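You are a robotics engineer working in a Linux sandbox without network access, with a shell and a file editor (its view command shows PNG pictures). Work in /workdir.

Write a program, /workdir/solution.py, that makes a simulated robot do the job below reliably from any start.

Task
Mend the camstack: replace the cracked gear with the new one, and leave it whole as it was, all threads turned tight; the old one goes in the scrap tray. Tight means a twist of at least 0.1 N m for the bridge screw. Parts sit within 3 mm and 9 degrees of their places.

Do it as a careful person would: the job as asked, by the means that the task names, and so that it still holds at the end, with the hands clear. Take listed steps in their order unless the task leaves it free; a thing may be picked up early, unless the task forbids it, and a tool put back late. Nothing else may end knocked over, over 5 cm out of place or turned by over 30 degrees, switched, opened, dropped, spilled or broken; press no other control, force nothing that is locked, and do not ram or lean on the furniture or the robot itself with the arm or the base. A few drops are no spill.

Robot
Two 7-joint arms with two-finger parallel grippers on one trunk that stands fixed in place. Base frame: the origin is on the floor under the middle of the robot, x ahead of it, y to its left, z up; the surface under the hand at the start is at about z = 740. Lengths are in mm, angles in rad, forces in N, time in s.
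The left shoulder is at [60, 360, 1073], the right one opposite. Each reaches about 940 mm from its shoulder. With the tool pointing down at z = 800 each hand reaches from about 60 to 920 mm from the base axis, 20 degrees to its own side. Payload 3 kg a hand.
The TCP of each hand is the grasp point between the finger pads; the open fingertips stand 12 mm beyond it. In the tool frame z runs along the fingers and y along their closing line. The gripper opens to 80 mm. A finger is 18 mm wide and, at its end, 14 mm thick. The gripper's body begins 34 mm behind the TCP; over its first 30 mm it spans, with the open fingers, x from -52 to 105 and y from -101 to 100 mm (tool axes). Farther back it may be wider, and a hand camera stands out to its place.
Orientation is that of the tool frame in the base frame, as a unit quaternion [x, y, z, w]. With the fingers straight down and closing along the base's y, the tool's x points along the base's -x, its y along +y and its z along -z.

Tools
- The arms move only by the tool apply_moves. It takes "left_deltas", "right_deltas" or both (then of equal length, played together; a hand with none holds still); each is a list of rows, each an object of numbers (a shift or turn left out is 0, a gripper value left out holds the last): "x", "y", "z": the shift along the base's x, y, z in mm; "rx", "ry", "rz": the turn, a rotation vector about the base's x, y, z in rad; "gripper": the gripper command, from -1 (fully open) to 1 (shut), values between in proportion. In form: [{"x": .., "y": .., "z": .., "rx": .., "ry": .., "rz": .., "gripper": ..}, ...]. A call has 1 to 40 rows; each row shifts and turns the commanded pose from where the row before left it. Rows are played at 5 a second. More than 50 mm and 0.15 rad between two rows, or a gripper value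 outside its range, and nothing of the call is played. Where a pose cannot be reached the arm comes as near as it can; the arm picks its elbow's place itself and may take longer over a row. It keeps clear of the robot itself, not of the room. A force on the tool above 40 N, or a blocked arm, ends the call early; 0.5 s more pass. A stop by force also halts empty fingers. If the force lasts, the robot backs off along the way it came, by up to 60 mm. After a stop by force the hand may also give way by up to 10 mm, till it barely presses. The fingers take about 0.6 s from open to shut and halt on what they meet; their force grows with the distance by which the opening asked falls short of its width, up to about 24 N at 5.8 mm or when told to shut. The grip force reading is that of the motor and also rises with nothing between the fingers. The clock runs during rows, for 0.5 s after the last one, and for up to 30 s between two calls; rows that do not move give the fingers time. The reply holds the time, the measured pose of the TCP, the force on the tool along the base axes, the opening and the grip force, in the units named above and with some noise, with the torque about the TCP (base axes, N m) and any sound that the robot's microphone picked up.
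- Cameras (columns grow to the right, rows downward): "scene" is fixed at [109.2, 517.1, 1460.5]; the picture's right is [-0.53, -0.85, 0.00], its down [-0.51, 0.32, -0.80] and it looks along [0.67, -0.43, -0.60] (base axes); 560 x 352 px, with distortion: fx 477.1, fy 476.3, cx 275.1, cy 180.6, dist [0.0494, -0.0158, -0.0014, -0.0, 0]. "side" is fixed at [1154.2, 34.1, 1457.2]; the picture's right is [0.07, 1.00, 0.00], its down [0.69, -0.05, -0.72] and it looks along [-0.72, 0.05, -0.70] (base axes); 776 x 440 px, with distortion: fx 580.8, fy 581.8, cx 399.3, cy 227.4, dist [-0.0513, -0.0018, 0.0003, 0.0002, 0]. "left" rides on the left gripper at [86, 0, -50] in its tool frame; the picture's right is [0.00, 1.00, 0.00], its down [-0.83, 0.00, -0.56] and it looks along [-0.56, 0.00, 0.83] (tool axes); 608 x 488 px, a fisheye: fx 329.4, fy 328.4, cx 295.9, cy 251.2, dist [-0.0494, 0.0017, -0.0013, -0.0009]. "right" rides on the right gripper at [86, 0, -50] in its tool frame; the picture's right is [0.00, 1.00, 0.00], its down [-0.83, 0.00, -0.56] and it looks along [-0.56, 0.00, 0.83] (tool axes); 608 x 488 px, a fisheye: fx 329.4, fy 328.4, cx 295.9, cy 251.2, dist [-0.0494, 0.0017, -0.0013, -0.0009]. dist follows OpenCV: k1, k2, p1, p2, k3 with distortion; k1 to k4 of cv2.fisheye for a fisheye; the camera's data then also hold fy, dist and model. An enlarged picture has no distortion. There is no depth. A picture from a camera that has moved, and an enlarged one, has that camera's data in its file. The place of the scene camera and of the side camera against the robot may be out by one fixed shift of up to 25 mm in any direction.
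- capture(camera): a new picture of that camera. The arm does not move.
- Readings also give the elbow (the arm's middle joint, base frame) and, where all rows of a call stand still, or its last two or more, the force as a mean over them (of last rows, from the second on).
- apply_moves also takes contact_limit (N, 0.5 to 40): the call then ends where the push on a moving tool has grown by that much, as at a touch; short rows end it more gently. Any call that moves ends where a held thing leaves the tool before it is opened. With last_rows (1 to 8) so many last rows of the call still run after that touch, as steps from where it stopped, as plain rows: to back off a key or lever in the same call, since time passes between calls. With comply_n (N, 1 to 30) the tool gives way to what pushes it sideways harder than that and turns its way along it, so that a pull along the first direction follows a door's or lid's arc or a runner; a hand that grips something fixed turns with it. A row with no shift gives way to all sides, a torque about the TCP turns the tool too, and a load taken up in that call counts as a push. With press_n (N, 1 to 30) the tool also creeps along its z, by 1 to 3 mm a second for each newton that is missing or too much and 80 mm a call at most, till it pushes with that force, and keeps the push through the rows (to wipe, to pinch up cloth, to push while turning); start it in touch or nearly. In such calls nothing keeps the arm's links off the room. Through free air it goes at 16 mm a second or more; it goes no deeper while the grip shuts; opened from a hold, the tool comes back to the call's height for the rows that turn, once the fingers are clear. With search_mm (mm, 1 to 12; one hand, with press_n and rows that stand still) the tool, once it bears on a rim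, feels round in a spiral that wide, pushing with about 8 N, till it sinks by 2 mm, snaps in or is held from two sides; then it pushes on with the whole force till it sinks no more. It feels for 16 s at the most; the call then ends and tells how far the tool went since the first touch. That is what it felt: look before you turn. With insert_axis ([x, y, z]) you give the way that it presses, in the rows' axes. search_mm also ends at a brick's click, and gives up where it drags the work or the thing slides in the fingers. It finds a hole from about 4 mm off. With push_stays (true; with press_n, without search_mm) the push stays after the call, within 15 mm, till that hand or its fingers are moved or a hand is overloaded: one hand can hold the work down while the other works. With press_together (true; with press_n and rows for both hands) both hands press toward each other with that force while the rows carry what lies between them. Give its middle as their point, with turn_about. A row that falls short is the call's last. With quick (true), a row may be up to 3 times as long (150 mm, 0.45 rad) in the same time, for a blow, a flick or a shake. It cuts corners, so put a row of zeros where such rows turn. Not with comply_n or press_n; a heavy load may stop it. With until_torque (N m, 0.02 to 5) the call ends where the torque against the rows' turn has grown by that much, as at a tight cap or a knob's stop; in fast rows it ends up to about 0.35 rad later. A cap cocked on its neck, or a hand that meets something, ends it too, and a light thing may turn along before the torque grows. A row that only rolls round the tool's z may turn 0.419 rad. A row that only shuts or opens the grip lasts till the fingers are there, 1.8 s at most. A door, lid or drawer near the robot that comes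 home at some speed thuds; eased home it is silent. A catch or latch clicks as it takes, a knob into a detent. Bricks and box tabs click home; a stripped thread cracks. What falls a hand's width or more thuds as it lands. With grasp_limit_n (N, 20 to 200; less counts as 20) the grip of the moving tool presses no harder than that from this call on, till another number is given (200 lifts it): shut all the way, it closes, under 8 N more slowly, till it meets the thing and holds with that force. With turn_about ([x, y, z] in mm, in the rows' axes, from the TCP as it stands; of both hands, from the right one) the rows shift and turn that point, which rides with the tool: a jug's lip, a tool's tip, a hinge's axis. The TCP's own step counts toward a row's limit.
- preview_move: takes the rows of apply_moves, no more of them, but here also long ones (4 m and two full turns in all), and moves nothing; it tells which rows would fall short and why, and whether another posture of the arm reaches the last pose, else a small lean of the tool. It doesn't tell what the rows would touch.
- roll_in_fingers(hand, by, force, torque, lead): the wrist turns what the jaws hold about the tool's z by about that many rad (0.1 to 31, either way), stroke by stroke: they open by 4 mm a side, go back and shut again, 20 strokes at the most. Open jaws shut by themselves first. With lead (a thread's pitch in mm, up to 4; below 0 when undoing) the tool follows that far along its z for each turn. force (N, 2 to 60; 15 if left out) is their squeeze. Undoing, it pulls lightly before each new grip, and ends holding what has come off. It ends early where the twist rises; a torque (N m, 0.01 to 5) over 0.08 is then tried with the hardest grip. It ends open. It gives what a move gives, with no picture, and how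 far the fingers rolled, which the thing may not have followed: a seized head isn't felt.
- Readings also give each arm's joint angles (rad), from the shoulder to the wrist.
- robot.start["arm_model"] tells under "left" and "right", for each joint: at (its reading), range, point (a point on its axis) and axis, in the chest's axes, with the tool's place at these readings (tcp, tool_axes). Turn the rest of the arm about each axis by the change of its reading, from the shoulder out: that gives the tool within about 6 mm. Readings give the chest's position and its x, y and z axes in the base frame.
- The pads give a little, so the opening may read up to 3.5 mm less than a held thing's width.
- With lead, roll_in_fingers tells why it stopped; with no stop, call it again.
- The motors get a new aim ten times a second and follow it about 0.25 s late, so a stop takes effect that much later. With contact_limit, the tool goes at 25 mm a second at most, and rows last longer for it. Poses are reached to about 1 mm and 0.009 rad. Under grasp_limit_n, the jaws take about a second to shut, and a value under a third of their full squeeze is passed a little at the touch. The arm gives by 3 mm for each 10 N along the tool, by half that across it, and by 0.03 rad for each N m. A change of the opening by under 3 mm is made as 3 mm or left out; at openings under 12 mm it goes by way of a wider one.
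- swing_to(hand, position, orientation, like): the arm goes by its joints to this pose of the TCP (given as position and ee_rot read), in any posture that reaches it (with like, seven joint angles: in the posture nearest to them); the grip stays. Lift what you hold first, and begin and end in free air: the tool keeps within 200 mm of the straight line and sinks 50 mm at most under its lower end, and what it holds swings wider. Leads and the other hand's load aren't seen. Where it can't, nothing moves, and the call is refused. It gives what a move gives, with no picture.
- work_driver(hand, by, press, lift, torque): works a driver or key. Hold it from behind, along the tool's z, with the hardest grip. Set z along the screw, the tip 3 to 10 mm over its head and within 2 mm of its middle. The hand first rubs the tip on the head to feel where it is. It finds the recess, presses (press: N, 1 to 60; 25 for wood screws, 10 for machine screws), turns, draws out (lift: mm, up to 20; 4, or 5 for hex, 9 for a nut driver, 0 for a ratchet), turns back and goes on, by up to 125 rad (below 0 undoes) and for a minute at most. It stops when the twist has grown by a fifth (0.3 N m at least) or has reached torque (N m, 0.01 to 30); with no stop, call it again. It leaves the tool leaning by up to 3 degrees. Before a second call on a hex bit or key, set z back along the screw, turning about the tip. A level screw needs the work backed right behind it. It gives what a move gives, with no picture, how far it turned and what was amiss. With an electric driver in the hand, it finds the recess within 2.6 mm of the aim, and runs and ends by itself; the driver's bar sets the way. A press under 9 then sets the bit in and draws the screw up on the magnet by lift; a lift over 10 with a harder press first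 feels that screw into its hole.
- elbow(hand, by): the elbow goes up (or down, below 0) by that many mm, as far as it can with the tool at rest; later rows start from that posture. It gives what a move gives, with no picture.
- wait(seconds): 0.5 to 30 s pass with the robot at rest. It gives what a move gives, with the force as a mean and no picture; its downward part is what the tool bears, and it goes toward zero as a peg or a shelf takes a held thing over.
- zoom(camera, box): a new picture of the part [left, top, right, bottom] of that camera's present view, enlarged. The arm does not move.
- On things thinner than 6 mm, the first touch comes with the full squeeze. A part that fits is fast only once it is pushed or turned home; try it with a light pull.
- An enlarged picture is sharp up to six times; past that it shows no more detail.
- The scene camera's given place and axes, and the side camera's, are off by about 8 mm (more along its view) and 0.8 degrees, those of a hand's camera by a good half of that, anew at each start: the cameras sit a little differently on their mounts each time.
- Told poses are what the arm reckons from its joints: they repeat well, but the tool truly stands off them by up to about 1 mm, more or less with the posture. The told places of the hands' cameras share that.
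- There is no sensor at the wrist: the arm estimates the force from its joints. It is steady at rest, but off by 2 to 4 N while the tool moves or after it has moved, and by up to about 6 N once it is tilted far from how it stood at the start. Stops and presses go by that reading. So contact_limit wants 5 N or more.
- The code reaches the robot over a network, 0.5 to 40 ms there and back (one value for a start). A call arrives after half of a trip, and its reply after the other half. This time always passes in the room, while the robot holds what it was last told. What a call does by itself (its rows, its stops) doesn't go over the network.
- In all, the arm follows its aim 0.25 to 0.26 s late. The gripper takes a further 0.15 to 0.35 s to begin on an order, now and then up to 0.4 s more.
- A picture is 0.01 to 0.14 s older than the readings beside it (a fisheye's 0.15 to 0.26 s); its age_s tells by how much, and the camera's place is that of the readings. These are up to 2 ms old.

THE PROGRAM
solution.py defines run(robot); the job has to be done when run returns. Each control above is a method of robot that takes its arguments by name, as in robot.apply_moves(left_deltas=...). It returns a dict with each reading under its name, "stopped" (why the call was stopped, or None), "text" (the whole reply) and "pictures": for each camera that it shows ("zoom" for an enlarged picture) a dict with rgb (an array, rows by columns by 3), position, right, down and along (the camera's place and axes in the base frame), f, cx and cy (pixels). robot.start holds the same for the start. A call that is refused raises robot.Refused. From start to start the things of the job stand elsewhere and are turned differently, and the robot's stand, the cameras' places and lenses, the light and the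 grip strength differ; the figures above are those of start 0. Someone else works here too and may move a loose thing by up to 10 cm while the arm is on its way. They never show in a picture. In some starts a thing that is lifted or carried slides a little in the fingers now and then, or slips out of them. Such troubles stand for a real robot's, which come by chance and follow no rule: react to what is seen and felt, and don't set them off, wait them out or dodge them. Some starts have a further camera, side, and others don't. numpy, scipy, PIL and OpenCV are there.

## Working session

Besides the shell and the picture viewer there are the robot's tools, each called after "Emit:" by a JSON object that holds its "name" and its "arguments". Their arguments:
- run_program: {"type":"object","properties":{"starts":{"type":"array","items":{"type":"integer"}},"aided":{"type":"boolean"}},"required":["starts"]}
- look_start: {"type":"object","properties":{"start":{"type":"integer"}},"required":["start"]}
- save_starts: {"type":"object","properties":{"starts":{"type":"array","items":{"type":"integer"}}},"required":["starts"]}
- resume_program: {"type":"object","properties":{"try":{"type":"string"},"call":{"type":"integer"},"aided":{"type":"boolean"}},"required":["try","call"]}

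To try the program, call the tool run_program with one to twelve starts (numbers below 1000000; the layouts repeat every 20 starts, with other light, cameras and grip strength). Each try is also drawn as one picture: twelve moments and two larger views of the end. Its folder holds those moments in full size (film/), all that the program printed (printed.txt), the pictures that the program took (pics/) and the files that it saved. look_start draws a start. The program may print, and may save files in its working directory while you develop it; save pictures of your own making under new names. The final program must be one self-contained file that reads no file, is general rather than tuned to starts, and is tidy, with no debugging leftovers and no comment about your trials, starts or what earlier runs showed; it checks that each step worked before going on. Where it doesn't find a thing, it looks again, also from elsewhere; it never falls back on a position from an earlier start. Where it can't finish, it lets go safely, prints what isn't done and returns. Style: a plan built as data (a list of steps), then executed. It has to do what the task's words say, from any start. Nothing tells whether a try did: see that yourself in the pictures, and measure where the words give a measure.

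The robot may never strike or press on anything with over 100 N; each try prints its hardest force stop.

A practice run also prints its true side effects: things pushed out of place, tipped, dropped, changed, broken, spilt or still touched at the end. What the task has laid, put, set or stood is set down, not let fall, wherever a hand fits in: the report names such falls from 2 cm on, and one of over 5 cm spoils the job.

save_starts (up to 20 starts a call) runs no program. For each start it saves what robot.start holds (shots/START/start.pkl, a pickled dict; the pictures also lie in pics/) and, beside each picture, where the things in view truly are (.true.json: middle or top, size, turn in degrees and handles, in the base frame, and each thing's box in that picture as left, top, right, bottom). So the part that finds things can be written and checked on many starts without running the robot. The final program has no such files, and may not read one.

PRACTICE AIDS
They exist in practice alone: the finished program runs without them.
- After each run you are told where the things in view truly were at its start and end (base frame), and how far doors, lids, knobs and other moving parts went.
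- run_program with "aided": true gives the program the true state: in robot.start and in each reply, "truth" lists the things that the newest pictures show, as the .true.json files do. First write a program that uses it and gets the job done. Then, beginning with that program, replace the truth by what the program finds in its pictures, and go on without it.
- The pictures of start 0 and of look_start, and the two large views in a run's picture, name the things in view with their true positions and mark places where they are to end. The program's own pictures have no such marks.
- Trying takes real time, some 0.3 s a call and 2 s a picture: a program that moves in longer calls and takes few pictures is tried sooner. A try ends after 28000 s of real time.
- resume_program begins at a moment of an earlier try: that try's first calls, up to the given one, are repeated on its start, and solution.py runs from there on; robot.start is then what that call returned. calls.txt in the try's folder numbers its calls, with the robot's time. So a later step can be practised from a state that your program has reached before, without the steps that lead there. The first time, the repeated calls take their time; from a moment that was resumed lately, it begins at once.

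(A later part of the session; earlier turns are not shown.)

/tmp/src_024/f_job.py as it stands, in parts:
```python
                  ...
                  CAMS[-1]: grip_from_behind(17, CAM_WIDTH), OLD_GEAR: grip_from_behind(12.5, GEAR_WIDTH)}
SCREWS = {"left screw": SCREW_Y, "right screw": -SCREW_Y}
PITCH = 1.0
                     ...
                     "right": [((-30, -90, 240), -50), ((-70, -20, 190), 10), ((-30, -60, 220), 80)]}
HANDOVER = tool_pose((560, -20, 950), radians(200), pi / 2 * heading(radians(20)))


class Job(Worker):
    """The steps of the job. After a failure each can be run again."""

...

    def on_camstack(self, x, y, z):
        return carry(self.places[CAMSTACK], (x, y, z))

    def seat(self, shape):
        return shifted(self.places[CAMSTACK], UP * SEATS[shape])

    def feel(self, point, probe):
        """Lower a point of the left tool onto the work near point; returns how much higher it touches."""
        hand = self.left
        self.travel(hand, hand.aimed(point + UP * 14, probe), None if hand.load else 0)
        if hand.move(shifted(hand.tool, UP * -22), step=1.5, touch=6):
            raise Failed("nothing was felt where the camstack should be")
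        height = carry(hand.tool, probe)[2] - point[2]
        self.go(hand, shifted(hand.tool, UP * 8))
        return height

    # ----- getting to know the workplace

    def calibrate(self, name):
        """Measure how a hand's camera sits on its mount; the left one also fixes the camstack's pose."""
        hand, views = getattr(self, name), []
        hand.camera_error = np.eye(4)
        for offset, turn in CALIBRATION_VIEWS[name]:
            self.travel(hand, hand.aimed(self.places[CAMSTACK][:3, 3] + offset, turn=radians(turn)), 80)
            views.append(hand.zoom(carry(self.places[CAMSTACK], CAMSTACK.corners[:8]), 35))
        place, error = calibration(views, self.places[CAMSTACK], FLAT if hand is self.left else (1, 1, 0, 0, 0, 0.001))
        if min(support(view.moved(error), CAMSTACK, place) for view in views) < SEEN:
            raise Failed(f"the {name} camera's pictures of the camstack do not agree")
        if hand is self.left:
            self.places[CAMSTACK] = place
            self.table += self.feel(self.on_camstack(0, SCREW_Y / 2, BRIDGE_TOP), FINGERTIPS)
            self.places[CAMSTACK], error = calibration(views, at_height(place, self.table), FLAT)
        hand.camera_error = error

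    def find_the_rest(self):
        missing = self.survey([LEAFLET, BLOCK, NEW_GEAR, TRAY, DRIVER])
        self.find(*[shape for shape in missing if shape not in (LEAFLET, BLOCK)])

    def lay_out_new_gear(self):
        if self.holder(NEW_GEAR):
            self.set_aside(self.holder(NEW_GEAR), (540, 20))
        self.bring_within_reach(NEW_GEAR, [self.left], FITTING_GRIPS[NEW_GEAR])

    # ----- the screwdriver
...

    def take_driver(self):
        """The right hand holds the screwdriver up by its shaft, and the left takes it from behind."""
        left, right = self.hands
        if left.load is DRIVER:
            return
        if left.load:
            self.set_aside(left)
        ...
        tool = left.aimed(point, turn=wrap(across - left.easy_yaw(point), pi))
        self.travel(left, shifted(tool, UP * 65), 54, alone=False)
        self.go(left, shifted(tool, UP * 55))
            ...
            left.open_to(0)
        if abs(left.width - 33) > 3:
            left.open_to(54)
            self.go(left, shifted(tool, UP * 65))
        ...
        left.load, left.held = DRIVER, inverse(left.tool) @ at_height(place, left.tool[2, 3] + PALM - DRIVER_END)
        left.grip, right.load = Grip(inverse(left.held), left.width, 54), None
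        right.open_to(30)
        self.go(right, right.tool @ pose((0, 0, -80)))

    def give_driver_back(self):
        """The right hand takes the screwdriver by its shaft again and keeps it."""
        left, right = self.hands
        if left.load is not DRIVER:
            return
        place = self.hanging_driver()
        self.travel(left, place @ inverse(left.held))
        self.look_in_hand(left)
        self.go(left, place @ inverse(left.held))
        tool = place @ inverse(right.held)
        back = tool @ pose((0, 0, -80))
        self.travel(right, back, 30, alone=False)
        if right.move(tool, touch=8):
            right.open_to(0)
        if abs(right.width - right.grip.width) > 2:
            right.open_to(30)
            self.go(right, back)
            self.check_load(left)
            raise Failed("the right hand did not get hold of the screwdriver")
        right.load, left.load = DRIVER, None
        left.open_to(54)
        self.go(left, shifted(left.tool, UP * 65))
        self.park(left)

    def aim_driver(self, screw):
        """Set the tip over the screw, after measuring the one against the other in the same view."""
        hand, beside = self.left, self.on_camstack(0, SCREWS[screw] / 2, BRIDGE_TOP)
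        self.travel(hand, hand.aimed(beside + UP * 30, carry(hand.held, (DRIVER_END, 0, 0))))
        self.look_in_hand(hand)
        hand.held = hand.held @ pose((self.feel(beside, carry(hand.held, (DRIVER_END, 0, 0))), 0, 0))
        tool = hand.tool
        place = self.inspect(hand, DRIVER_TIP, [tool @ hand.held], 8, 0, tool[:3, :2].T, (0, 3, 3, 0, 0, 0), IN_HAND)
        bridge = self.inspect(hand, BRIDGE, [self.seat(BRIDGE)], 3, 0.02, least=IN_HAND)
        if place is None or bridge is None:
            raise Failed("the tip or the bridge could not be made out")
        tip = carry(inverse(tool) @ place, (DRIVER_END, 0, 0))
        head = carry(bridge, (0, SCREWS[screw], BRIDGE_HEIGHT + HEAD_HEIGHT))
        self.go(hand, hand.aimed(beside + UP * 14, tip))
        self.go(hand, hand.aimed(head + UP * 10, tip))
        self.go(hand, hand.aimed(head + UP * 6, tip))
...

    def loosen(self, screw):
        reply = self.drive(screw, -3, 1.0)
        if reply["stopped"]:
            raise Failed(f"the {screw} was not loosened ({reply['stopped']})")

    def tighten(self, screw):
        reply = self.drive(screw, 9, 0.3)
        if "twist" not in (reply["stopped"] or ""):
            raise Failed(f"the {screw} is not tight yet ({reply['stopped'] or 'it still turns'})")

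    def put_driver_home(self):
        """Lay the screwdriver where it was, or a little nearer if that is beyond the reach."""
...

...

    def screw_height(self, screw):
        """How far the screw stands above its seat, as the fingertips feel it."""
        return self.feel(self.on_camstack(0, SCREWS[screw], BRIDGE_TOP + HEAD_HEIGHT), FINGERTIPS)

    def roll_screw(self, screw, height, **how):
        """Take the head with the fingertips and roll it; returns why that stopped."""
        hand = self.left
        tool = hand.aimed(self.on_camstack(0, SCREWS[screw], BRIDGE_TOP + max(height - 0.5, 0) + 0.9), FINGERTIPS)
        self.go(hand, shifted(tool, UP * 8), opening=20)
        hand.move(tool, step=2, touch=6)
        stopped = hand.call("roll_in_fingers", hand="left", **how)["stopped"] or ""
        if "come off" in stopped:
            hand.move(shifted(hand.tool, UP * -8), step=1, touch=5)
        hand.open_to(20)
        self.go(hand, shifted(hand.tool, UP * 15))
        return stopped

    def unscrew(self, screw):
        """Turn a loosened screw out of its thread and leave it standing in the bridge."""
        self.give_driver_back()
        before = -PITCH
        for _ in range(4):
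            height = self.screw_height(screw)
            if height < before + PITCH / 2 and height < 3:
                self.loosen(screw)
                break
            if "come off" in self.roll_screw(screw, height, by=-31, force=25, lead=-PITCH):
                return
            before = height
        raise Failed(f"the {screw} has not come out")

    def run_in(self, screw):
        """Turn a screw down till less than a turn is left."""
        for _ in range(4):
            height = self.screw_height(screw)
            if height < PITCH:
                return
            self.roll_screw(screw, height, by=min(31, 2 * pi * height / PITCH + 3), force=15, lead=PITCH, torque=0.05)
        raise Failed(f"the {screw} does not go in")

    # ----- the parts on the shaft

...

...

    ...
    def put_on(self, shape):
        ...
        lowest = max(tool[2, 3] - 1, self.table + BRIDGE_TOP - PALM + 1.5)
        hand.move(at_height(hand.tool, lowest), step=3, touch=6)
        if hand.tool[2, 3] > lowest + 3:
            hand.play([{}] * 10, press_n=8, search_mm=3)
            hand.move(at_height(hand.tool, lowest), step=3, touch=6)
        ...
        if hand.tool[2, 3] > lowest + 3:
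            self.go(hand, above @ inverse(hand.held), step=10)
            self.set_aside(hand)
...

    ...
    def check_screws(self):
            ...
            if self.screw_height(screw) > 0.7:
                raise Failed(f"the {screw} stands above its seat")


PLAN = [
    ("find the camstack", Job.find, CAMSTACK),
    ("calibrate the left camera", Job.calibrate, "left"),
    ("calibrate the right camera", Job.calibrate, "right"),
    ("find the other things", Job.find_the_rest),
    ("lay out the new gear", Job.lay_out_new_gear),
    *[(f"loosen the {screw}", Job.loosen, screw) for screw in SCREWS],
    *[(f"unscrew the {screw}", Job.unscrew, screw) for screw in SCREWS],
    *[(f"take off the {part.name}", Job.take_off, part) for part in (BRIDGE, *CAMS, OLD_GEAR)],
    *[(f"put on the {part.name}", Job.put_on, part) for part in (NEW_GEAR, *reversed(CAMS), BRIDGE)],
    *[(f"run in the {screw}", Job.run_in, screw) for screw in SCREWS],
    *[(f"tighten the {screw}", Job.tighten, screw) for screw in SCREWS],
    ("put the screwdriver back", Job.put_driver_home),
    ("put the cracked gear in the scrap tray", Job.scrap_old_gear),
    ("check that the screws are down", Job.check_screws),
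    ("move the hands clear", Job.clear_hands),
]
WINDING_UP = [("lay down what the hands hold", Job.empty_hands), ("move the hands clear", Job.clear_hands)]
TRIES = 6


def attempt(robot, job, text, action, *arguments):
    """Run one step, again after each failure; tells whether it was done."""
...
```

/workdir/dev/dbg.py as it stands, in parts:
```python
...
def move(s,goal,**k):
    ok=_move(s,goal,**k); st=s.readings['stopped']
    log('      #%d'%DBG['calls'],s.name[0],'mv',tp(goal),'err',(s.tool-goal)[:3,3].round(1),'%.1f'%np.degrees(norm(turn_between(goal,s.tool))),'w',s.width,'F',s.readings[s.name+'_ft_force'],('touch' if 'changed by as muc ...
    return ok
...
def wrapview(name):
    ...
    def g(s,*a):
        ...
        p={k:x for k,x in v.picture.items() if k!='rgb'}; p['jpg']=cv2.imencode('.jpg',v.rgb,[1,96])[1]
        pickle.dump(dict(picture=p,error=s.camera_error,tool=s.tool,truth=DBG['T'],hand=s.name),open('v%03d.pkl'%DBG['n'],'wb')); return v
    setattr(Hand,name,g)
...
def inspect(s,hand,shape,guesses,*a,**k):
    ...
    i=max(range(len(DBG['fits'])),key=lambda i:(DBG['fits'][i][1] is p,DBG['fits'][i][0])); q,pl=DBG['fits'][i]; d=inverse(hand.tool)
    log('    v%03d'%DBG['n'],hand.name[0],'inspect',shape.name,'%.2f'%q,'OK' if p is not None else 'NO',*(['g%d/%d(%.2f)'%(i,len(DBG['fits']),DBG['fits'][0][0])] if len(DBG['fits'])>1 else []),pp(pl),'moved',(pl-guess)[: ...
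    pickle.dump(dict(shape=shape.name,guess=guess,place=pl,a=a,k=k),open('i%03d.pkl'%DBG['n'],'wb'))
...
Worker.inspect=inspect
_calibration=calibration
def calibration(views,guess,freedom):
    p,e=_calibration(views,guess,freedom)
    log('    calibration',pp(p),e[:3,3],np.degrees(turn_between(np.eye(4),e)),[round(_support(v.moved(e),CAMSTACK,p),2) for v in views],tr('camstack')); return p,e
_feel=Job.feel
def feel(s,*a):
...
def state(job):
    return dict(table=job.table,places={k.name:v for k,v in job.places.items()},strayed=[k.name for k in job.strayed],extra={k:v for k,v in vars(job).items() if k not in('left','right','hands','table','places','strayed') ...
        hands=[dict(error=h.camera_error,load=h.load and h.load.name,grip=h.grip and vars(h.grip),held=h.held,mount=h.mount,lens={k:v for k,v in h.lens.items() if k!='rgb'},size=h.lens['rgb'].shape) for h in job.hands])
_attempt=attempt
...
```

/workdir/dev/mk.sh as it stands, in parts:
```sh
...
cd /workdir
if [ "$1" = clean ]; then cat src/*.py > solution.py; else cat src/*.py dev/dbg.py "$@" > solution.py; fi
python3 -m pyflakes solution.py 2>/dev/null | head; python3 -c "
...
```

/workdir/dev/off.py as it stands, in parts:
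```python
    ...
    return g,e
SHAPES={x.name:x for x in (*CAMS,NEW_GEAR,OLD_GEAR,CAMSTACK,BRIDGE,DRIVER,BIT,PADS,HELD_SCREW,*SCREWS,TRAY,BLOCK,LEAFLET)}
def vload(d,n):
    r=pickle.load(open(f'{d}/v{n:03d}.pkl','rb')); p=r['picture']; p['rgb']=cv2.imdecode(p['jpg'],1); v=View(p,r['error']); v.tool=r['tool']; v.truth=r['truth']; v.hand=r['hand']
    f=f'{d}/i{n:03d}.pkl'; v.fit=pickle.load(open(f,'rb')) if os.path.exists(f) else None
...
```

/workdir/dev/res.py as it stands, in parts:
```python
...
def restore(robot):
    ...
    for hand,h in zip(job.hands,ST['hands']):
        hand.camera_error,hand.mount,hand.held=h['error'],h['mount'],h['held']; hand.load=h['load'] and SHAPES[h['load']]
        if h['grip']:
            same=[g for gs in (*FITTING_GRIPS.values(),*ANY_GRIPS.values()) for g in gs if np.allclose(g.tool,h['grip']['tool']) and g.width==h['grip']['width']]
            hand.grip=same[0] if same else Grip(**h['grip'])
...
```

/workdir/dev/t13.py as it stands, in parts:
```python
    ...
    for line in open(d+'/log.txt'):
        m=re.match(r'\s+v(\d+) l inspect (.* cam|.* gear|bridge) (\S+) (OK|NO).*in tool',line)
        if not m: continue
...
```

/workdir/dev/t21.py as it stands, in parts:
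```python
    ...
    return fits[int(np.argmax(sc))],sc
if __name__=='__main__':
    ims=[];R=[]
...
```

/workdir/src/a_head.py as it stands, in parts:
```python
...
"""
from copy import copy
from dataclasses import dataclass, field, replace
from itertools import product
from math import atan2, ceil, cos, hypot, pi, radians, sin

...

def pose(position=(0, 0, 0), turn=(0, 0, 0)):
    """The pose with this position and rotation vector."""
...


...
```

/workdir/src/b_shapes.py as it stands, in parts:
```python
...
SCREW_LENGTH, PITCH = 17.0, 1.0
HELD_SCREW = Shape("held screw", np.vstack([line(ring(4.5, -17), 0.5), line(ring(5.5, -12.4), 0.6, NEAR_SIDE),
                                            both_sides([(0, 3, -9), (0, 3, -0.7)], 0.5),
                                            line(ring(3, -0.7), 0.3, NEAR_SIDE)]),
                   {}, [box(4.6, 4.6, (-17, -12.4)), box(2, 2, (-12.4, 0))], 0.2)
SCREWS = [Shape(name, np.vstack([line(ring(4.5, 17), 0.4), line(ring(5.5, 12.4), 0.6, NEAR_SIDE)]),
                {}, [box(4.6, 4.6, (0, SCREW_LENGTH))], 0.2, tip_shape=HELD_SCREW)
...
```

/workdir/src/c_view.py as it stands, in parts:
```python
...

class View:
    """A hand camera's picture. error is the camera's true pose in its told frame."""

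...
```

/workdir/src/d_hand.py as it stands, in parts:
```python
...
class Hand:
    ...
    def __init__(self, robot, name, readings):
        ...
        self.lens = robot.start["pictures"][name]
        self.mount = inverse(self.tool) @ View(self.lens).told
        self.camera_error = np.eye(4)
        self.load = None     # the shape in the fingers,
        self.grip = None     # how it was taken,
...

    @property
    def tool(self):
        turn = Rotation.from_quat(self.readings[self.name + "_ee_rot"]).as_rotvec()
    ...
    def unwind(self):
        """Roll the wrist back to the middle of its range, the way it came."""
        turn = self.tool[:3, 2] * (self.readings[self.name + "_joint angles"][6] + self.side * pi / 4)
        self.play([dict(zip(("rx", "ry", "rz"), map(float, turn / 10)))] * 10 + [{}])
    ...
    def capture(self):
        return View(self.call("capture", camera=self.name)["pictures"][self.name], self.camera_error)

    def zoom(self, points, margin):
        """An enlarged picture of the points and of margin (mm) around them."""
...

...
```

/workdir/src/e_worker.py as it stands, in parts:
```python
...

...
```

```bash
cd /workdir; cat > /tmp/ed.py <<'EOF'
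def sub(f,a,b,n=1):
    s=open(f).read(); assert s.count(a)>=1,(f,a); open(f,'w').write(s.replace(a,b) if n==0 else s.replace(a,b,n))
def between(f,a,b,new):
    s=open(f).read(); i=s.index(a); j=s.index(b,i) if b else len(s); open(f,'w').write(s[:i]+new+s[j:])
EOF
cp /tmp/ed.py dev/ed.py; python3 - <<'EOF'
exec(open('/workdir/dev/ed.py').read())
sub('src/d_hand.py','''self.tool[:3, 2] * (self.readings[self.name + "_joint angles"][6] + self.side * pi / 4)''','''self.tool[:3, 2] * self.side * (self.readings[self.name + "_joint angles"][6] + pi / 4)''')
f='src/f_job.py'
between(f,'SCREWS = {"left screw"','class Job','''# Each screw's hole in the bridge and in the block, and how deep its tip goes in before it is turned.
HOLES = {screw: {BRIDGE: np.array([0, side * SCREW_Y, BRIDGE_HEIGHT]), BLOCK: np.array([side * BLOCK_HOLE, 0, BLOCK_HEIGHT])}
         for screw, side in zip(SCREWS, (1, -1))}
HOLE_DEPTHS = {BRIDGE: BRIDGE_HEIGHT, BLOCK: 8.5}
FINGERTIPS = (0, 0, FINGERTIP)
HANDOVER = tool_pose((560, -20, 950), radians(200), pi / 2 * heading(radians(20)))


''')
between(f,'    def on_camstack(self','    def find_the_rest','''    def seat(self, shape):
        return shifted(self.places[CAMSTACK], UP * SEATS[shape])

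    def hole(self, screw):
        return carry(self.seat(BRIDGE), HOLES[screw][BRIDGE])

    def feel(self, point, probe):
        """Lower a point of the left tool onto the work near point; returns how much higher it touches."""
        hand = self.left
        self.travel(hand, hand.aimed(point + UP * 14, probe), None if hand.load else 0)
        missed = hand.move(shifted(hand.tool, UP * -22), step=1.5, touch=6)
        height = carry(hand.tool, probe)[2] - point[2]
        self.go(hand, shifted(hand.tool, UP * 8))
        if missed:
            raise Failed("nothing was felt where the work should be")
        return height

    def set_tip_over(self, work, place, spot):
        """Bring the tip of the left hand's load over a spot of the work, which lies at place.

        The tip's depth is felt beside the spot. Then it is measured against the work in one view.
        """
        hand, beside = self.left, carry(place, spot * (0.5, 0.5, 1))
        self.travel(hand, hand.aimed(beside + UP * 20, hand.tip))
        self.look_at_tip(hand)
        hand.held = shifted(hand.held, UP * self.feel(beside, hand.tip))
        self.look_at_tip(hand)
        place = self.inspect(hand, work, [place], 4, 0.05, least=IN_HAND)
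        if place is None:
            raise Failed(f"the {work.name} could not be made out")
        self.go(hand, hand.aimed(carry(place, spot) + UP * 10, hand.tip))
        return place

    def lower_to(self, z, slack, step):
        """Lower the left hand's load, feeling round for the opening if it bears too early; tells whether it went in."""
        hand = self.left
        hand.move(at_height(hand.tool, z), step=step, touch=6)
        if hand.tool[2, 3] > z + slack:
            hand.play([{}] * 10, press_n=8, search_mm=3)
            hand.move(at_height(hand.tool, z), step=step, touch=6)
        self.check_load(hand)
        return hand.tool[2, 3] <= z + slack

    # ----- getting to know the workplace

    def measure_camstack(self):
        """Feel the camstack's height, then fit its pose and the left camera's to pictures from above."""
        hand, views = self.left, []
        guess = self.places[CAMSTACK]
        self.table = guess[2, 3] + self.feel(carry(guess, (0, SCREW_Y / 2, BRIDGE_TOP)), FINGERTIPS)
        guess = at_height(guess, self.table)
        for height in (25, 70, 140):
            point = carry(guess, (0, 0, BRIDGE_TOP + height))
            self.go(hand, hand.aimed(point, turn=wrap(yaw_of(guess) - pi / 2 - hand.easy_yaw(point))), opening=80)
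            views.append(hand.capture())
        place, change = calibration(views, hand.mount, search(views[1], CAMSTACK, guess, 12, 0.06))
        if min(support(view.moved(change), CAMSTACK, place) for view in views) < IN_HAND:
            self.find(CAMSTACK)
            raise Failed("the pictures of the camstack do not agree")
        self.places[CAMSTACK], hand.camera_error = place, hand.camera_error @ change

''')
sub(f,'''        self.find(*[shape for shape in missing if shape not in (LEAFLET, BLOCK)])''','''        self.find(*[shape for shape in missing if shape is not LEAFLET])''')
sub(f,'''    def take_driver(self):
        """The right hand holds the screwdriver up by its shaft, and the left takes it from behind."""
        left, right = self.hands
        if left.load is DRIVER:
            return
''','''    def has_driver(self):
        return self.left.load is DRIVER and self.left.grip is WORKING_GRIP

    def take_driver(self):
        """The right hand holds the screwdriver up by its shaft, and the left takes it from behind."""
        left, right = self.hands
        if self.has_driver():
            return
''')
sub(f,'''        self.travel(left, shifted(tool, UP * 65), 54, alone=False)''','''        self.travel(left, shifted(tool, UP * 65), WORKING_GRIP.opening, alone=False)''')
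sub(f,'''        if abs(left.width - 33) > 3:
            left.open_to(54)''','''        if abs(left.width - WORKING_GRIP.width) > 3:
            left.open_to(WORKING_GRIP.opening)''')
sub(f,'''        left.grip, right.load = Grip(inverse(left.held), left.width, 54), None''','''        left.grip, right.load = WORKING_GRIP, None''')
between(f,'    def give_driver_back','    def loosen','''    def give_driver_back(self):
        """The right hand takes the screwdriver by its shaft again and keeps it."""
        left, right = self.hands
        if not self.has_driver():
            return
        right.held = inverse(right.grip.tool)
        place = self.hanging_driver()
        self.travel(left, place @ inverse(left.held))
        self.look_at_tip(left)
        self.go(left, place @ inverse(left.held))
        tool = place @ right.grip.tool
        self.travel(right, tool @ HANDOVER_GAP, 30, alone=False)
        if right.move(tool, touch=8):
            right.open_to(0)
        if abs(right.width - right.grip.width) > 2:
            right.open_to(30)
            self.go(right, tool @ HANDOVER_GAP)
            self.check_load(left)
            raise Failed("the right hand did not get hold of the screwdriver")
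        right.load, left.load = DRIVER, None
        left.open_to(WORKING_GRIP.opening)
        self.go(left, shifted(left.tool, UP * 65))
        self.go(right, tool @ HANDOVER_GAP)
        self.park(left)

    def drive(self, screw, by, torque):
        """Turn a screw with the screwdriver; returns why that stopped."""
        hand = self.left
        self.take_driver()
        self.set_tip_over(BRIDGE, self.seat(BRIDGE), HOLES[screw][BRIDGE])
        if norm(hand.tip[:2]) > 10:
            self.give_driver_back()
            raise Failed("the screwdriver sits askew in the fingers")
        stopped = hand.call("work_driver", hand="left", by=by, press=10, lift=4, torque=torque)["stopped"]
        self.go(hand, shifted(hand.tool, UP * 30))
        hand.unwind()
        return stopped or ""

''')
sub(f,'''        self.go(right, right.tool @ pose((0, 0, -80)))''','''        self.go(right, right.tool @ HANDOVER_GAP)''')
sub(f,'''pi / 2 * heading(radians(20)))
''','''pi / 2 * heading(radians(20)))
HANDOVER_GAP = pose((0, 0, -80))
''')
between(f,'    def loosen','    def put_driver_home','''    def loosen(self, screw):
        stopped = self.drive(screw, -3, 1.0)
        if stopped:
            raise Failed(f"the {screw.name} was not loosened ({stopped})")

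    def tighten(self, screw):
        stopped = self.drive(screw, 9, 0.3)
        if "twist" not in stopped:
            raise Failed(f"the {screw.name} is not tight yet ({stopped or 'it still turns'})")

''')
between(f,'    def screw_height','    # ----- the parts on the shaft','''    def screw_height(self, screw):
        """How far the screw stands above its seat, as the fingertips feel it."""
        height = self.feel(self.hole(screw) + UP * HEAD_HEIGHT, FINGERTIPS)
        if height < -HEAD_HEIGHT / 2:
            raise Failed(f"the {screw.name} is not in its hole")
        return height

    def roll_screw(self, screw, height, **how):
        """Take the head with the fingertips and roll it; if it comes out, the hand keeps it."""
        hand = self.left
        tool = hand.aimed(self.hole(screw) + UP * max(height - 1, 0.9), FINGERTIPS)
        self.go(hand, shifted(tool, UP * 8), opening=SCREW_GRIP.opening)
        hand.move(tool, step=2, touch=6)
        if "come off" in (hand.call("roll_in_fingers", hand="left", **how)["stopped"] or ""):
            self.places.pop(screw, None)
            hand.load, hand.grip, hand.held = screw, SCREW_GRIP, inverse(SCREW_GRIP.tool)
        else:
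            hand.open_to(SCREW_GRIP.opening)
        self.go(hand, shifted(hand.tool, UP * 25), step=6)
        hand.unwind()

    def unscrew(self, screw):
        """Turn a loosened screw out of its thread."""
        before = -PITCH
        for _ in range(5):
            height = self.screw_height(screw)
            if height < min(before + PITCH / 2, 3):
                self.loosen(screw)
                break
            self.roll_screw(screw, height, by=-31, force=25, lead=-PITCH)
            if self.left.load is screw:
                return
            before = height
        raise Failed(f"the {screw.name} has not come out")

    def standing(self, screw, work, place):
        """The pose of a screw that stands in its hole in the work."""
        tip = carry(place, HOLES[screw][work] - UP * HOLE_DEPTHS[work])
        return flat_pose(tip, self.left.easy_yaw(tip))

    def stands_in(self, screw, work):
        return screw in self.places and work in self.places and \\
            norm((self.places[screw] - self.standing(screw, work, self.places[work]))[:3, 3]) < 5

    def stand_in(self, screw, work):
        """Set the screw in the left hand into its hole in the work."""
        hand = self.left
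        if work is BLOCK:
            self.travel(hand, hand.aimed(self.places[BLOCK][:3, 3] + UP * HOVER))
            self.look_again(hand, BLOCK)
        self.places[work] = self.set_tip_over(work, self.places[work], HOLES[screw][work])
        z = hand.tool[2, 3] - 10 - HOLE_DEPTHS[work]
        if not self.lower_to(z - 4, 6, step=1.5) or hand.tool[2, 3] < z - 1.5:
            self.go(hand, at_height(hand.tool, z + 30), step=6)
            raise Failed(f"the {screw.name} does not go into the {work.name}")
        self.let_go(hand)
        self.places[screw] = self.standing(screw, work, self.places[work])

    def take_out(self, screw):
        """Unscrew a screw and stand it in the block."""
        self.give_driver_back()
        self.find(*self.strayed)
        if not self.stands_in(screw, BLOCK):
            if self.left.load is not screw:
                self.unscrew(screw)
            self.stand_in(screw, BLOCK)
        self.look_again(self.left, screw)

    def put_in(self, screw):
        """Take a screw from the block and stand it in the bridge."""
        self.find(*self.strayed)
        if not self.stands_in(screw, BRIDGE):
            if self.left.load is not screw:
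                self.pick(self.left, screw, SCREW_GRIP)
                self.go(self.left, shifted(self.left.tool, UP * 25), step=6)
            self.stand_in(screw, BRIDGE)
        self.screw_height(screw)

    def run_in(self, screw):
        """Turn a screw down till less than a turn is left."""
        for _ in range(5):
            height = self.screw_height(screw)
            if height < PITCH:
                return
            self.roll_screw(screw, height, by=min(31, 2 * pi * height / PITCH + 3), force=15, lead=PITCH, torque=0.05)
        raise Failed(f"the {screw.name} does not go in")

''')
between(f,'        hand.move(at_height(hand.tool, lowest), step=3, touch=6)\n        if hand.tool[2, 3] > lowest + 3:\n            hand.play','            self.go(hand, above @ inverse(hand.held), step=10)','''        if not self.lower_to(lowest, 3, step=3):
''')
sub(f,'''raise Failed(f"the {screw} stands above''','''raise Failed(f"the {screw.name} stands above''')
between(f,'PLAN = [','TRIES = 6','''PLAN = [
    ("calibrate the left camera", Job.calibrate, "left"),
    ("calibrate the right camera", Job.calibrate, "right"),
    ("find the camstack", Job.find, CAMSTACK),
    ("measure the camstack", Job.measure_camstack),
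    ("find the other things", Job.find_the_rest),
    ("lay out the new gear", Job.lay_out_new_gear),
    *[(f"loosen the {screw.name}", Job.loosen, screw) for screw in SCREWS],
    *[(f"take out the {screw.name}", Job.take_out, screw) for screw in SCREWS],
    *[(f"take off the {part.name}", Job.take_off, part) for part in (BRIDGE, *CAMS, OLD_GEAR)],
    *[(f"put on the {part.name}", Job.put_on, part) for part in (NEW_GEAR, *reversed(CAMS), BRIDGE)],
    *[(f"put in the {screw.name}", Job.put_in, screw) for screw in SCREWS],
    *[(f"run in the {screw.name}", Job.run_in, screw) for screw in SCREWS],
    *[(f"tighten the {screw.name}", Job.tighten, screw) for screw in SCREWS],
    ("put the screwdriver back", Job.put_driver_home),
    ("put the cracked gear in the scrap tray", Job.scrap_old_gear),
    ("check that the screws are down", Job.check_screws),
    ("move the hands clear", Job.clear_hands),
]
WINDING_UP = [("pass the screwdriver back", Job.give_driver_back), ("lay down what the hands hold", Job.empty_hands),
              ("move the hands clear", Job.clear_hands)]
''')
d='dev/dbg.py'
between(d,'_calibration=calibration','_feel=Job.feel','''_calibration=calibration
def calibration(views,mount,guess):
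    p,e=_calibration(views,mount,guess)
    log('    calibration',pp(p),e[:3,3],np.degrees(turn_between(np.eye(4),e)),[round(_support(v.moved(e),CAMSTACK,p),2) for v in views],[round(_support(v.moved(e),PADS,v.told@inverse(mount)),2) for v in views],tr('camstack')); return p,e
''')
sub(d,'BLOCK,LEAFLET)}','BLOCK,LEAFLET,*SCREWS)}')
sub(d,"TN={","TN={'left screw':'bridge screw','right screw':'bridge screw','held screw':'bridge screw','bit':'cross screwdriver',")
sub(d,"'' if ok else 'SHORT')","'' if ok else 'SHORT '+' | '.join(l for l in s.readings['text'].split('\\n') if not l.startswith(('time_s','left_','right_','chest')))[:300])")
sub(d,"if hand.load is shape else []","if hand.load is shape or hand.load and hand.load.tip_shape is shape else []")
sub('dev/res.py',"for gs in (*FITTING_GRIPS.values(),*ANY_GRIPS.values())","for gs in (*FITTING_GRIPS.values(),*ANY_GRIPS.values(),[WORKING_GRIP,SCREW_GRIP])")
EOF
dev/mk.sh
cat > dev/t23.py <<'EOF'
exec(open('/workdir/dev/off.py').read())
import time
class H(Hand):
    def zoom(s,*a): return s.v
def hand_of(v):
    h=object.__new__(H); h.v=v; return h
W=object.__new__(Worker); ims=[]
D='/workdir/runs/027_start12'
for n in (3,5,6):
    v=vload(D,n); p=W.inspect(hand_of(v),HELD_SCREW,[v.tool@pose((0,0,24))],8,0,v.tool[:3,:2].T,(2,2,0,0,.1,.3),0); print(n,support(v,HELD_SCREW,p),(inverse(v.tool)@p)[:3,3]); ims.append(overlay(v,HELD_SCREW,p,400))
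for n in (17,18):
    v=vload(D,n); p=W.inspect(hand_of(v),SCREWS[0],[pose((702,372,742.5))],7,.2,least=0); print(n,support(v,SCREWS[0],p),p[:3,3]); ims.append(overlay(v,SCREWS[0],p,400))
    p=W.inspect(hand_of(v),SCREWS[0],[pose((740,370,742.5))],7,.2,least=-1); print(' empty',support(v,SCREWS[0],p))
for n in (4,18):
    v=vload(D,n); p=W.inspect(hand_of(v),BLOCK,[pose((723,374,740))],9,.2,least=0); print(n,support(v,BLOCK,p),p[:3,3]); ims.append(overlay(v,BLOCK,p,400))
sheet(ims,4)
R=[];S=[]
for d in sorted(glob.glob('/workdir/runs/02[34]_start*')):
    for l in open(d+'/log.txt'):
        if 'inspect tip' in l:
            v=vload(d,int(l.split()[0][1:])); p=W.inspect(hand_of(v),BIT,[v.tool@pose(turn=(0,t,0))@pose((0,0,169.5)) for t in(0,.08,-.08,.16,-.16)],8,.35,v.tool[:3,:2].T,(2,2,0,0,.1,.3),0); S.append(support(v,BIT,p))
print(np.sort(S).round(2))
for s in range(20):
  for h in('left','right'):
    r=pickle.load(open(f'/workdir/shots/{s}/start.pkl','rb')); hand=Hand(type('R',(),dict(start=r)),h,r); v=View(r['pictures'][h]); tool=hand.tool; cam=tool@hand.mount
    G=[shifted(tool, depth * cam[:3, 2]) for depth in sorted(range(-15, 16, 3), key=abs)]
    p=W.inspect(hand_of(v),PADS,G,15,0,cam[:3,:2].T,(5,5,5,0,0,.02),0)
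    b=max((refine(v,PADS,search(v,PADS,g,15,0,cam[:3,:2].T),(5,5,5,0,0,.02)) for g in G),key=lambda q:support(v,PADS,q))
    R.append((support(v,PADS,p),support(v,PADS,b),norm((p-b)[:3,3])))
print(np.array(R).T.round(2))
EOF
time python3 dev/t23.py
```

```text
3 0.6493607583029343 [-1.72 -0.61 24.  ]
5 0.6341316478336444 [-1.92 -0.36 24.  ]
6 0.6263984749240061 [-2.09 -0.54 24.  ]
17 0.6996031257728901 [701.41 367.65 742.5 ]
 empty -0.0020201431411380182
18 0.681367907041152 [700.92 368.29 742.5 ]
 empty 0.2363624057190928
4 0.819019020073175 [719.2  369.05 740.  ]
18 0.7731289383797688 [721.07 368.66 740.  ]
[0.67 0.73 0.73 0.74 0.75 0.76 0.76 0.76 0.76 0.77 0.77 0.77 0.77 0.77 0.78 0.78 0.78 0.78 0.78 0.78 0.78 0.78 0.79 0.79 0.79 0.79 0.79 0.79 0.79 0.79 0.79 0.79 0.79 0.79 0.79 0.8  0.8  0.8  0.8
 0.8  0.8  0.8  0.8  0.8  0.8  0.8  0.8  0.8  0.81 0.81 0.81 0.81 0.81 0.81 0.81 0.81 0.81 0.81 0.81 0.81 0.82 0.82 0.82 0.83 0.83 0.84]
[[0.78 0.74 0.76 0.79 0.77 0.75 0.83 0.74 0.78 0.76 0.73 0.78 0.79 0.71 0.81 0.81 0.78 0.77 0.74 0.75 0.82 0.75 0.73 0.8  0.78 0.8  0.75 0.77 0.75 0.76 0.74 0.78 0.8  0.76 0.76 0.75 0.82 0.79 0.74
  0.81]
 [0.78 0.74 0.76 0.79 0.78 0.75 0.83 0.74 0.78 0.76 0.73 0.78 0.79 0.72 0.81 0.81 0.78 0.77 0.74 0.75 0.82 0.75 0.73 0.8  0.78 0.8  0.75 0.77 0.75 0.76 0.74 0.78 0.8  0.76 0.76 0.75 0.82 0.79 0.74
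  0.81]
 [0.01 0.02 0.   0.   0.5  0.   0.   0.   0.   0.02 0.   0.   0.   0.04 0.   0.   0.02 0.01 0.03 0.01 0.   0.   0.   0.   0.   0.   0.   0.01 0.   0.01 0.   0.01 0.03 0.   0.   0.02 0.   0.   0.
  0.02]]
real	1m43.283s
user	1m37.491s
sys	0m7.198s
```

View /workdir/v/a.png

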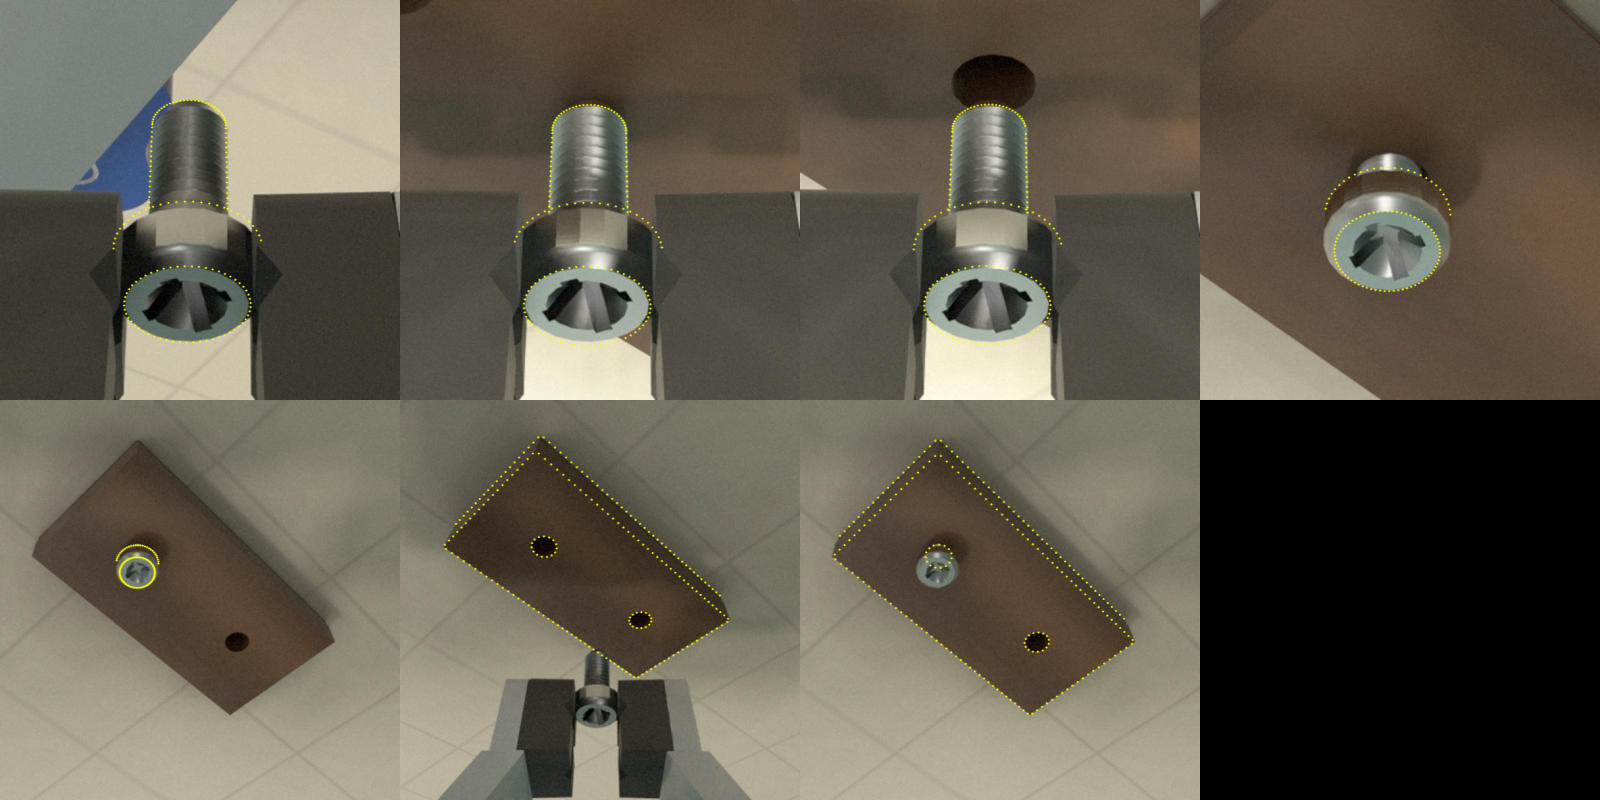

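```bash
cd /workdir; cat > dev/t24.py <<'EOF'
exec(open('/workdir/dev/off.py').read())
def pad_error(s,h):
    r=pickle.load(open(f'/workdir/shots/{s}/start.pkl','rb')); hand=Hand(type('R',(),dict(start=r)),h,r); v=View(r['pictures'][h]); tool=hand.tool; cam=tool@hand.mount
    G=[shifted(tool, depth * cam[:3, 2]) for depth in range(-9,10,3)]
    b=max((refine(v,PADS,search(v,PADS,g,15,0,cam[:3,:2].T),(5,5,5,0,0,.02)) for g in G),key=lambda q:support(v,PADS,q))
    return inverse(hand.mount)@inverse(b)@cam,v,tool
def edge(v,tool,w):
    zs=np.arange(4,15,0.05); out=[]
    for sg in(-1,1):
        ys=sg*(w/2+np.arange(2,8,.25)); P=np.stack(np.broadcast_arrays(9.0,ys[None,:],zs[:,None]),-1); px=v.project(carry(tool,P))
        im=sample(logarithm(v.rgb).mean(2),px,np.nan); g=abs(np.gradient(blurred(im,3).mean(1))); out.append(zs[np.nanargmax(g)] if not np.isnan(g).any() else np.nan)
    return np.array(out)
if __name__=='__main__':
  e,sv,tool=pad_error(12,'left'); print('start',edge(View(sv.picture,e),tool,80))
  for n in(3,4,5,6):
    v=vload('/workdir/runs/027_start12',n); w=View(v.picture,e)
    p=refine(w,HELD_SCREW,search(w,HELD_SCREW,v.tool@pose((0,0,24)),4,0,v.tool[:3,:2].T),(2,2,0,0,.1,0))
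    print(n,'old',edge(v,v.tool,9.5),'pads',edge(w,v.tool,9.5),(inverse(v.tool)@p)[:3,3],v.picture['f'],v.picture['cx'],v.picture['cy'],v.rgb.shape)
  for s in (0,1,2,3,5,8,10,11,12,13,15,16):
    e,sv,tool=pad_error(s,'left'); d=f'/workdir/runs/024_start{s}'; o=[]
    for l in open(d+'/log.txt'):
        if 'l inspect' in l and ' cam ' in l and 'in tool' in l and len(o)<3:
            v=vload(d,int(l.split()[0][1:])); o.append((v.picture.get('model'),edge(View(v.picture,e),v.tool,48.7).round(1)))
    print(s,edge(View(sv.picture,e),tool,80),o)
EOF
time python3 dev/t24.py
```

```text
start [9.2  9.25]
3 old [8.4 8.3] pads [nan  9.] [-1.22  0.5  24.  ] 1980.9 296.3 -353.3 (608, 608, 3)
4 old [8.2  8.05] pads [8.95 8.8 ] [-2.14  0.47 24.  ] 648.3 302.2 213.3 (608, 608, 3)
5 old [ nan 8.65] pads [ nan 9.35] [-1.38  0.78 24.  ] 1980.9 296.3 -353.3 (608, 608, 3)
6 old [8.5 8.3] pads [ nan 9.05] [-1.6  0.6 24. ] 1980.9 296.3 -353.3 (608, 608, 3)
0 [9.35 9.15] [(None, array([8.1, 7.9])), (None, array([8.3, 8.1])), (None, array([8.3, 8.2]))]
1 [11.55  9.2 ] [(None, array([10.5, 10.2])), (None, array([10.3, 10. ])), (None, array([10.6, 10.2]))]
2 [7.3 9.2] [(None, array([7.1, 8. ])), (None, array([6.9, 8. ])), (None, array([6.8, 7.8]))]
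3 [9.3 9.3] [(None, array([8.6, 8.3])), (None, array([8.9, 8.6])), (None, array([8.8, 8.6]))]
5 [9.35 9.2 ] [(None, array([9.5, 9.4])), (None, array([9.1, 9. ])), (None, array([9., 9.]))]
8 [9.25 9.25] [(None, array([10.3, 10. ])), (None, array([10.2,  9.9])), (None, array([9.9, 9.5]))]
10 [9.25 9.2 ] [(None, array([10.1,  9.9])), (None, array([9.8, 9.5])), (None, array([9.5, 9.4]))]
11 [13.2   9.25] [(None, array([8.5, 8.3])), (None, array([8.4, 8.3])), (None, array([8.5, 8.3]))]
12 [9.2  9.25] [(None, array([8.9, 8.8])), (None, array([9.1, 9.1])), (None, array([9.3, 9.1]))]
13 [9.7 9.2] [(None, array([8.8, 8.9])), (None, array([8.8, 9. ])), (None, array([8.5, 8.7]))]
15 [9.3 9.2] [(None, array([10.8, 10.6])), (None, array([10.8, 10.5])), (None, array([10.2, 10. ]))]
16 [9.2 9.2] [(None, array([8.6, 8.5])), (None, array([8.6, 8.5])), (None, array([9. , 8.7]))]
real	0m17.239s
user	0m16.039s
sys	0m1.520s
```

```bash
cd /workdir; cat > /tmp/f.py <<'EOF'
exec(open('/workdir/dev/t24.py').read().split("if __name__")[0])
for s in (0,15):
    d=f'/workdir/runs/024_start{s}'; e,sv,tool=pad_error(s,'left'); m=inverse(tool)@sv.told
    print(s,{k:v for k,v in sv.picture.items() if k not in('rgb','position','right','down','along')}, m[:3,3])
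    for n in list(range(1,8))+list(range(34,44)):
        v=vload(d,n)
        if v.hand!='left': continue
        q=inverse(m)@inverse(v.tool)@v.told; p=v.picture
        print(n,p.get('model'),p['f'],p.get('fy'),p['cx'],p['cy'],v.rgb.shape[:2],q[:3,3].round(2),np.degrees(turn_between(np.eye(4),q)).round(2), edge(View(p,e),v.tool,80) if p.get('model') else '')
EOF
python3 /tmp/f.py
```

```text
0 {'f': 329.4, 'cx': 295.9, 'cy': 251.2, 'fy': 328.4, 'dist': array([-0.05,  0.  , -0.  , -0.  ]), 'model': 'fisheye', 'age_s': 0.174} [ 86.5  -0.8 -50.8]
1 fisheye 329.4 328.4 295.9 251.2 (488, 608) [ 0.4  -0.18  0.09] [-0.05 -0.    0.03] [9.5  9.25]
2 None 899.5 None 618.6 501.7 (608, 608) [ 0.4  -0.29 -0.11] [-0.11 -0.01  0.02] 
3 None 415.5 None 460.9 521.9 (608, 608) [ 0.1  -0.17 -0.18] [ 0.11  0.04 -0.  ] 
4 None 238.1 None 97.1 510.5 (608, 608) [0.18 0.6  0.32] [ 0.01 -0.01  0.05] 
5 None 583.8 None 330.5 373.4 (608, 608) [0.05 0.84 0.67] [0.03 0.11 0.06] 
6 None 335.4 None 153.6 494.1 (608, 608) [1.51 0.6  0.52] [-0.03  0.02  0.15] 
34 None 920.7 None 254.5 690.1 (608, 608) [-0.12  0.75  0.57] [0.04 0.09 0.06] 
35 fisheye 329.4 328.4 295.9 251.2 (488, 608) [1.57 0.58 0.21] [0.11 0.08 0.07] [5.7  8.25]
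36 fisheye 329.4 328.4 295.9 251.2 (488, 608) [1.57 0.58 0.21] [0.11 0.08 0.07] [5.7  8.25]
37 None 779.0 None 309.6 438.3 (608, 608) [0.46 1.18 0.53] [-0.01  0.12  0.11] 
38 None 315.3 None 330.2 217.0 (608, 608) [0.58 0.73 0.47] [-0.08  0.08  0.09] 
39 None 679.4 None 314.9 431.8 (608, 608) [0.54 0.74 0.89] [0.01 0.07 0.02] 
40 None 1671.8 None 311.3 474.1 (608, 608) [0.46 0.69 0.47] [-0.    0.03  0.02] 
41 None 575.4 None 316.0 71.8 (608, 608) [0.47 1.07 0.41] [-0.    0.03  0.1 ] 
42 None 1358.2 None 310.2 447.6 (608, 608) [0.78 1.09 0.59] [0.08 0.03 0.07] 
43 None 1655.5 None 314.2 477.7 (608, 608) [0.44 0.54 0.54] [-0.01  0.05  0.02] 
15 {'f': 329.4, 'cx': 295.9, 'cy': 251.2, 'fy': 328.4, 'dist': array([-0.05,  0.  , -0.  , -0.  ]), 'model': 'fisheye', 'age_s': 0.212} [ 85.     0.43 -50.53]
1 fisheye 329.4 328.4 295.9 251.2 (488, 608) [-0.2   0.   -0.36] [ 0.03 -0.01 -0.  ] [9.35 9.15]
2 None 1011.8 None 622.8 365.3 (608, 608) [ 0.1  -0.16 -0.47] [-0.02 -0.02 -0.05] 
3 None 403.0 None 460.7 529.0 (608, 608) [-0.51 -0.16 -0.52] [ 0.01  0.05 -0.03] 
4 None 235.5 None 102.7 505.0 (608, 608) [ 0.64 -0.54 -0.87] [0.04 0.07 0.01] 
5 None 574.9 None 343.3 378.4 (608, 608) [ 0.45 -0.63 -0.65] [ 0.06 -0.02 -0.01] 
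6 None 341.2 None 157.0 495.8 (608, 608) [-0.12 -1.65 -1.15] [ 0.07  0.03 -0.03] 
34 fisheye 329.4 328.4 295.9 251.2 (488, 608) [ 0.02 -1.4  -0.86] [-0.01  0.04 -0.02] [4.6  4.65]
35 fisheye 329.4 328.4 295.9 251.2 (488, 608) [ 0.02 -1.4  -0.86] [-0.01  0.04 -0.02] [4.6  4.65]
36 None 651.1 None 289.9 413.1 (608, 608) [ 0.52 -0.94 -1.09] [ 0.14  0.03 -0.09] 
37 None 1602.9 None 292.7 438.8 (608, 608) [ 0.42 -1.23 -0.75] [ 0.06  0.03 -0.05] 
38 None 516.5 None 283.2 71.7 (608, 608) [ 0.47 -1.24 -1.15] [0.16 0.04 0.02] 
39 None 1317.4 None 294.7 413.3 (608, 608) [ 0.37 -1.08 -1.02] [0.08 0.04 0.04] 
40 None 1588.0 None 285.0 440.4 (608, 608) [ 0.29 -1.15 -1.38] [0.11 0.1  0.01] 
41 None 514.5 None 287.3 73.0 (608, 608) [ 0.47 -1.26 -0.86] [0.07 0.05 0.04] 
42 None 1307.3 None 301.2 414.5 (608, 608) [ 0.58 -0.97 -1.25] [ 0.09 -0.06 -0.02] 
43 None 1601.0 None 282.3 449.4 (608, 608) [ 0.89 -1.29 -0.67] [ 0.09  0.04 -0.  ] 
```

```bash
cd /workdir; python3 - <<'EOF'
exec(open('/workdir/dev/ed.py').read())
between('src/c_view.py','class View:','    @property\n    def eye','''def told_pose(picture):
    """The pose that a picture's data give for its camera."""
    axes = np.column_stack([picture[name] for name in ("right", "down", "along")])
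    return pose(picture["position"], Rotation.from_matrix(axes).as_rotvec())


@dataclass
class View:
    """A hand camera's picture, the tool's pose when it was taken, and the camera's pose in the tool frame."""
    picture: dict
    tool: np.ndarray
    mount: np.ndarray

    @property
    def rgb(self):
        return self.picture["rgb"]

    @cached_property
    def camera(self):
        return self.tool @ self.mount

''')
between('src/c_view.py','def calibration(',None,'''def calibration(views, guess):
    """The camstack's pose and the camera's mount, from pictures that show the camstack and the finger pads."""
    def sightings(steps):
        moved = [replace(view, mount=view.mount @ step_pose(steps[6:])) for view in views]
        return [(view, CAMSTACK, guess @ step_pose(steps)) for view in moved] + [(view, PADS, view.tool) for view in moved]

    view, _, place = sightings(fit(sightings, (*FLAT, 3, 3, 3, 0.01, 0.01, 0.01), 8))[0]
    return place, view.mount
''')
sub('src/a_head.py','from copy import copy\nfrom dataclasses import dataclass, field, replace\n','from dataclasses import dataclass, field, replace\nfrom functools import cached_property\n')
f='src/d_hand.py'
sub(f,'''        self.mount = inverse(self.tool) @ View(self.lens).told
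        self.camera_error = np.eye(4)
''','''        self.mount = inverse(self.tool) @ told_pose(self.lens)
''')
sub(f,'''["pictures"][self.name], self.camera_error)''','''["pictures"][self.name], self.tool, self.mount)''')
sub(f,'''["pictures"]["zoom"], self.camera_error)''','''["pictures"]["zoom"], self.tool, self.mount)''')
between(f,'        axes = dict(zip(("right"','        pixels = whole','''        whole = View(self.lens, self.tool, self.mount)
''')
sub('src/e_worker.py','hand.camera_error = inverse(hand.mount) @ inverse(place) @ camera','hand.mount = inverse(place) @ camera')
between('src/f_job.py','        place, change = calibration(','    def find_the_rest','''        place, mount = calibration(views, search(views[1], CAMSTACK, guess, 12, 0.06))
        if min(support(replace(view, mount=mount), CAMSTACK, place) for view in views) < IN_HAND:
            self.find(CAMSTACK)
            raise Failed("the pictures of the camstack do not agree")
        self.places[CAMSTACK], hand.mount = place, mount

''')
sub('src/b_shapes.py','line(ring(5.5, -12.4), 0.6','line(ring(5.5, -12.9), 0.6'); sub('src/b_shapes.py','(-17, -12.4)), box(2, 2, (-12.4, 0))','(-17, -13)), box(2, 2, (-13, 0))'); sub('src/b_shapes.py','ring(5.5, 12.4)','ring(5.5, 12.9)')
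d='dev/dbg.py'
between(d,'_calibration=calibration','_feel=Job.feel','''_calibration=calibration
def calibration(views,guess):
    p,m=_calibration(views,guess); e=inverse(views[0].mount)@m
    log('    calibration',pp(p),e[:3,3],np.degrees(turn_between(np.eye(4),e)),[round(_support(replace(v,mount=m),CAMSTACK,p),2) for v in views],[round(_support(replace(v,mount=m),PADS,v.tool),2) for v in views],tr('camstack')); return p,m
''')
sub(d,'error=s.camera_error,tool=s.tool','mount=s.mount,tool=s.tool'); sub(d,'error=h.camera_error,','')
sub('dev/res.py',"hand.camera_error,hand.mount,hand.held=h['error'],h['mount'],h['held']","hand.mount,hand.held=h['mount'],h['held']")
sub('dev/off.py',"v=View(p,r['error']); v.tool=r['tool'];","v=View(p,r['tool'],r['mount'] if 'mount' in r else inverse(r['tool'])@told_pose(p)@r['error']);")
EOF
dev/mk.sh
```

```text
(no output)
```

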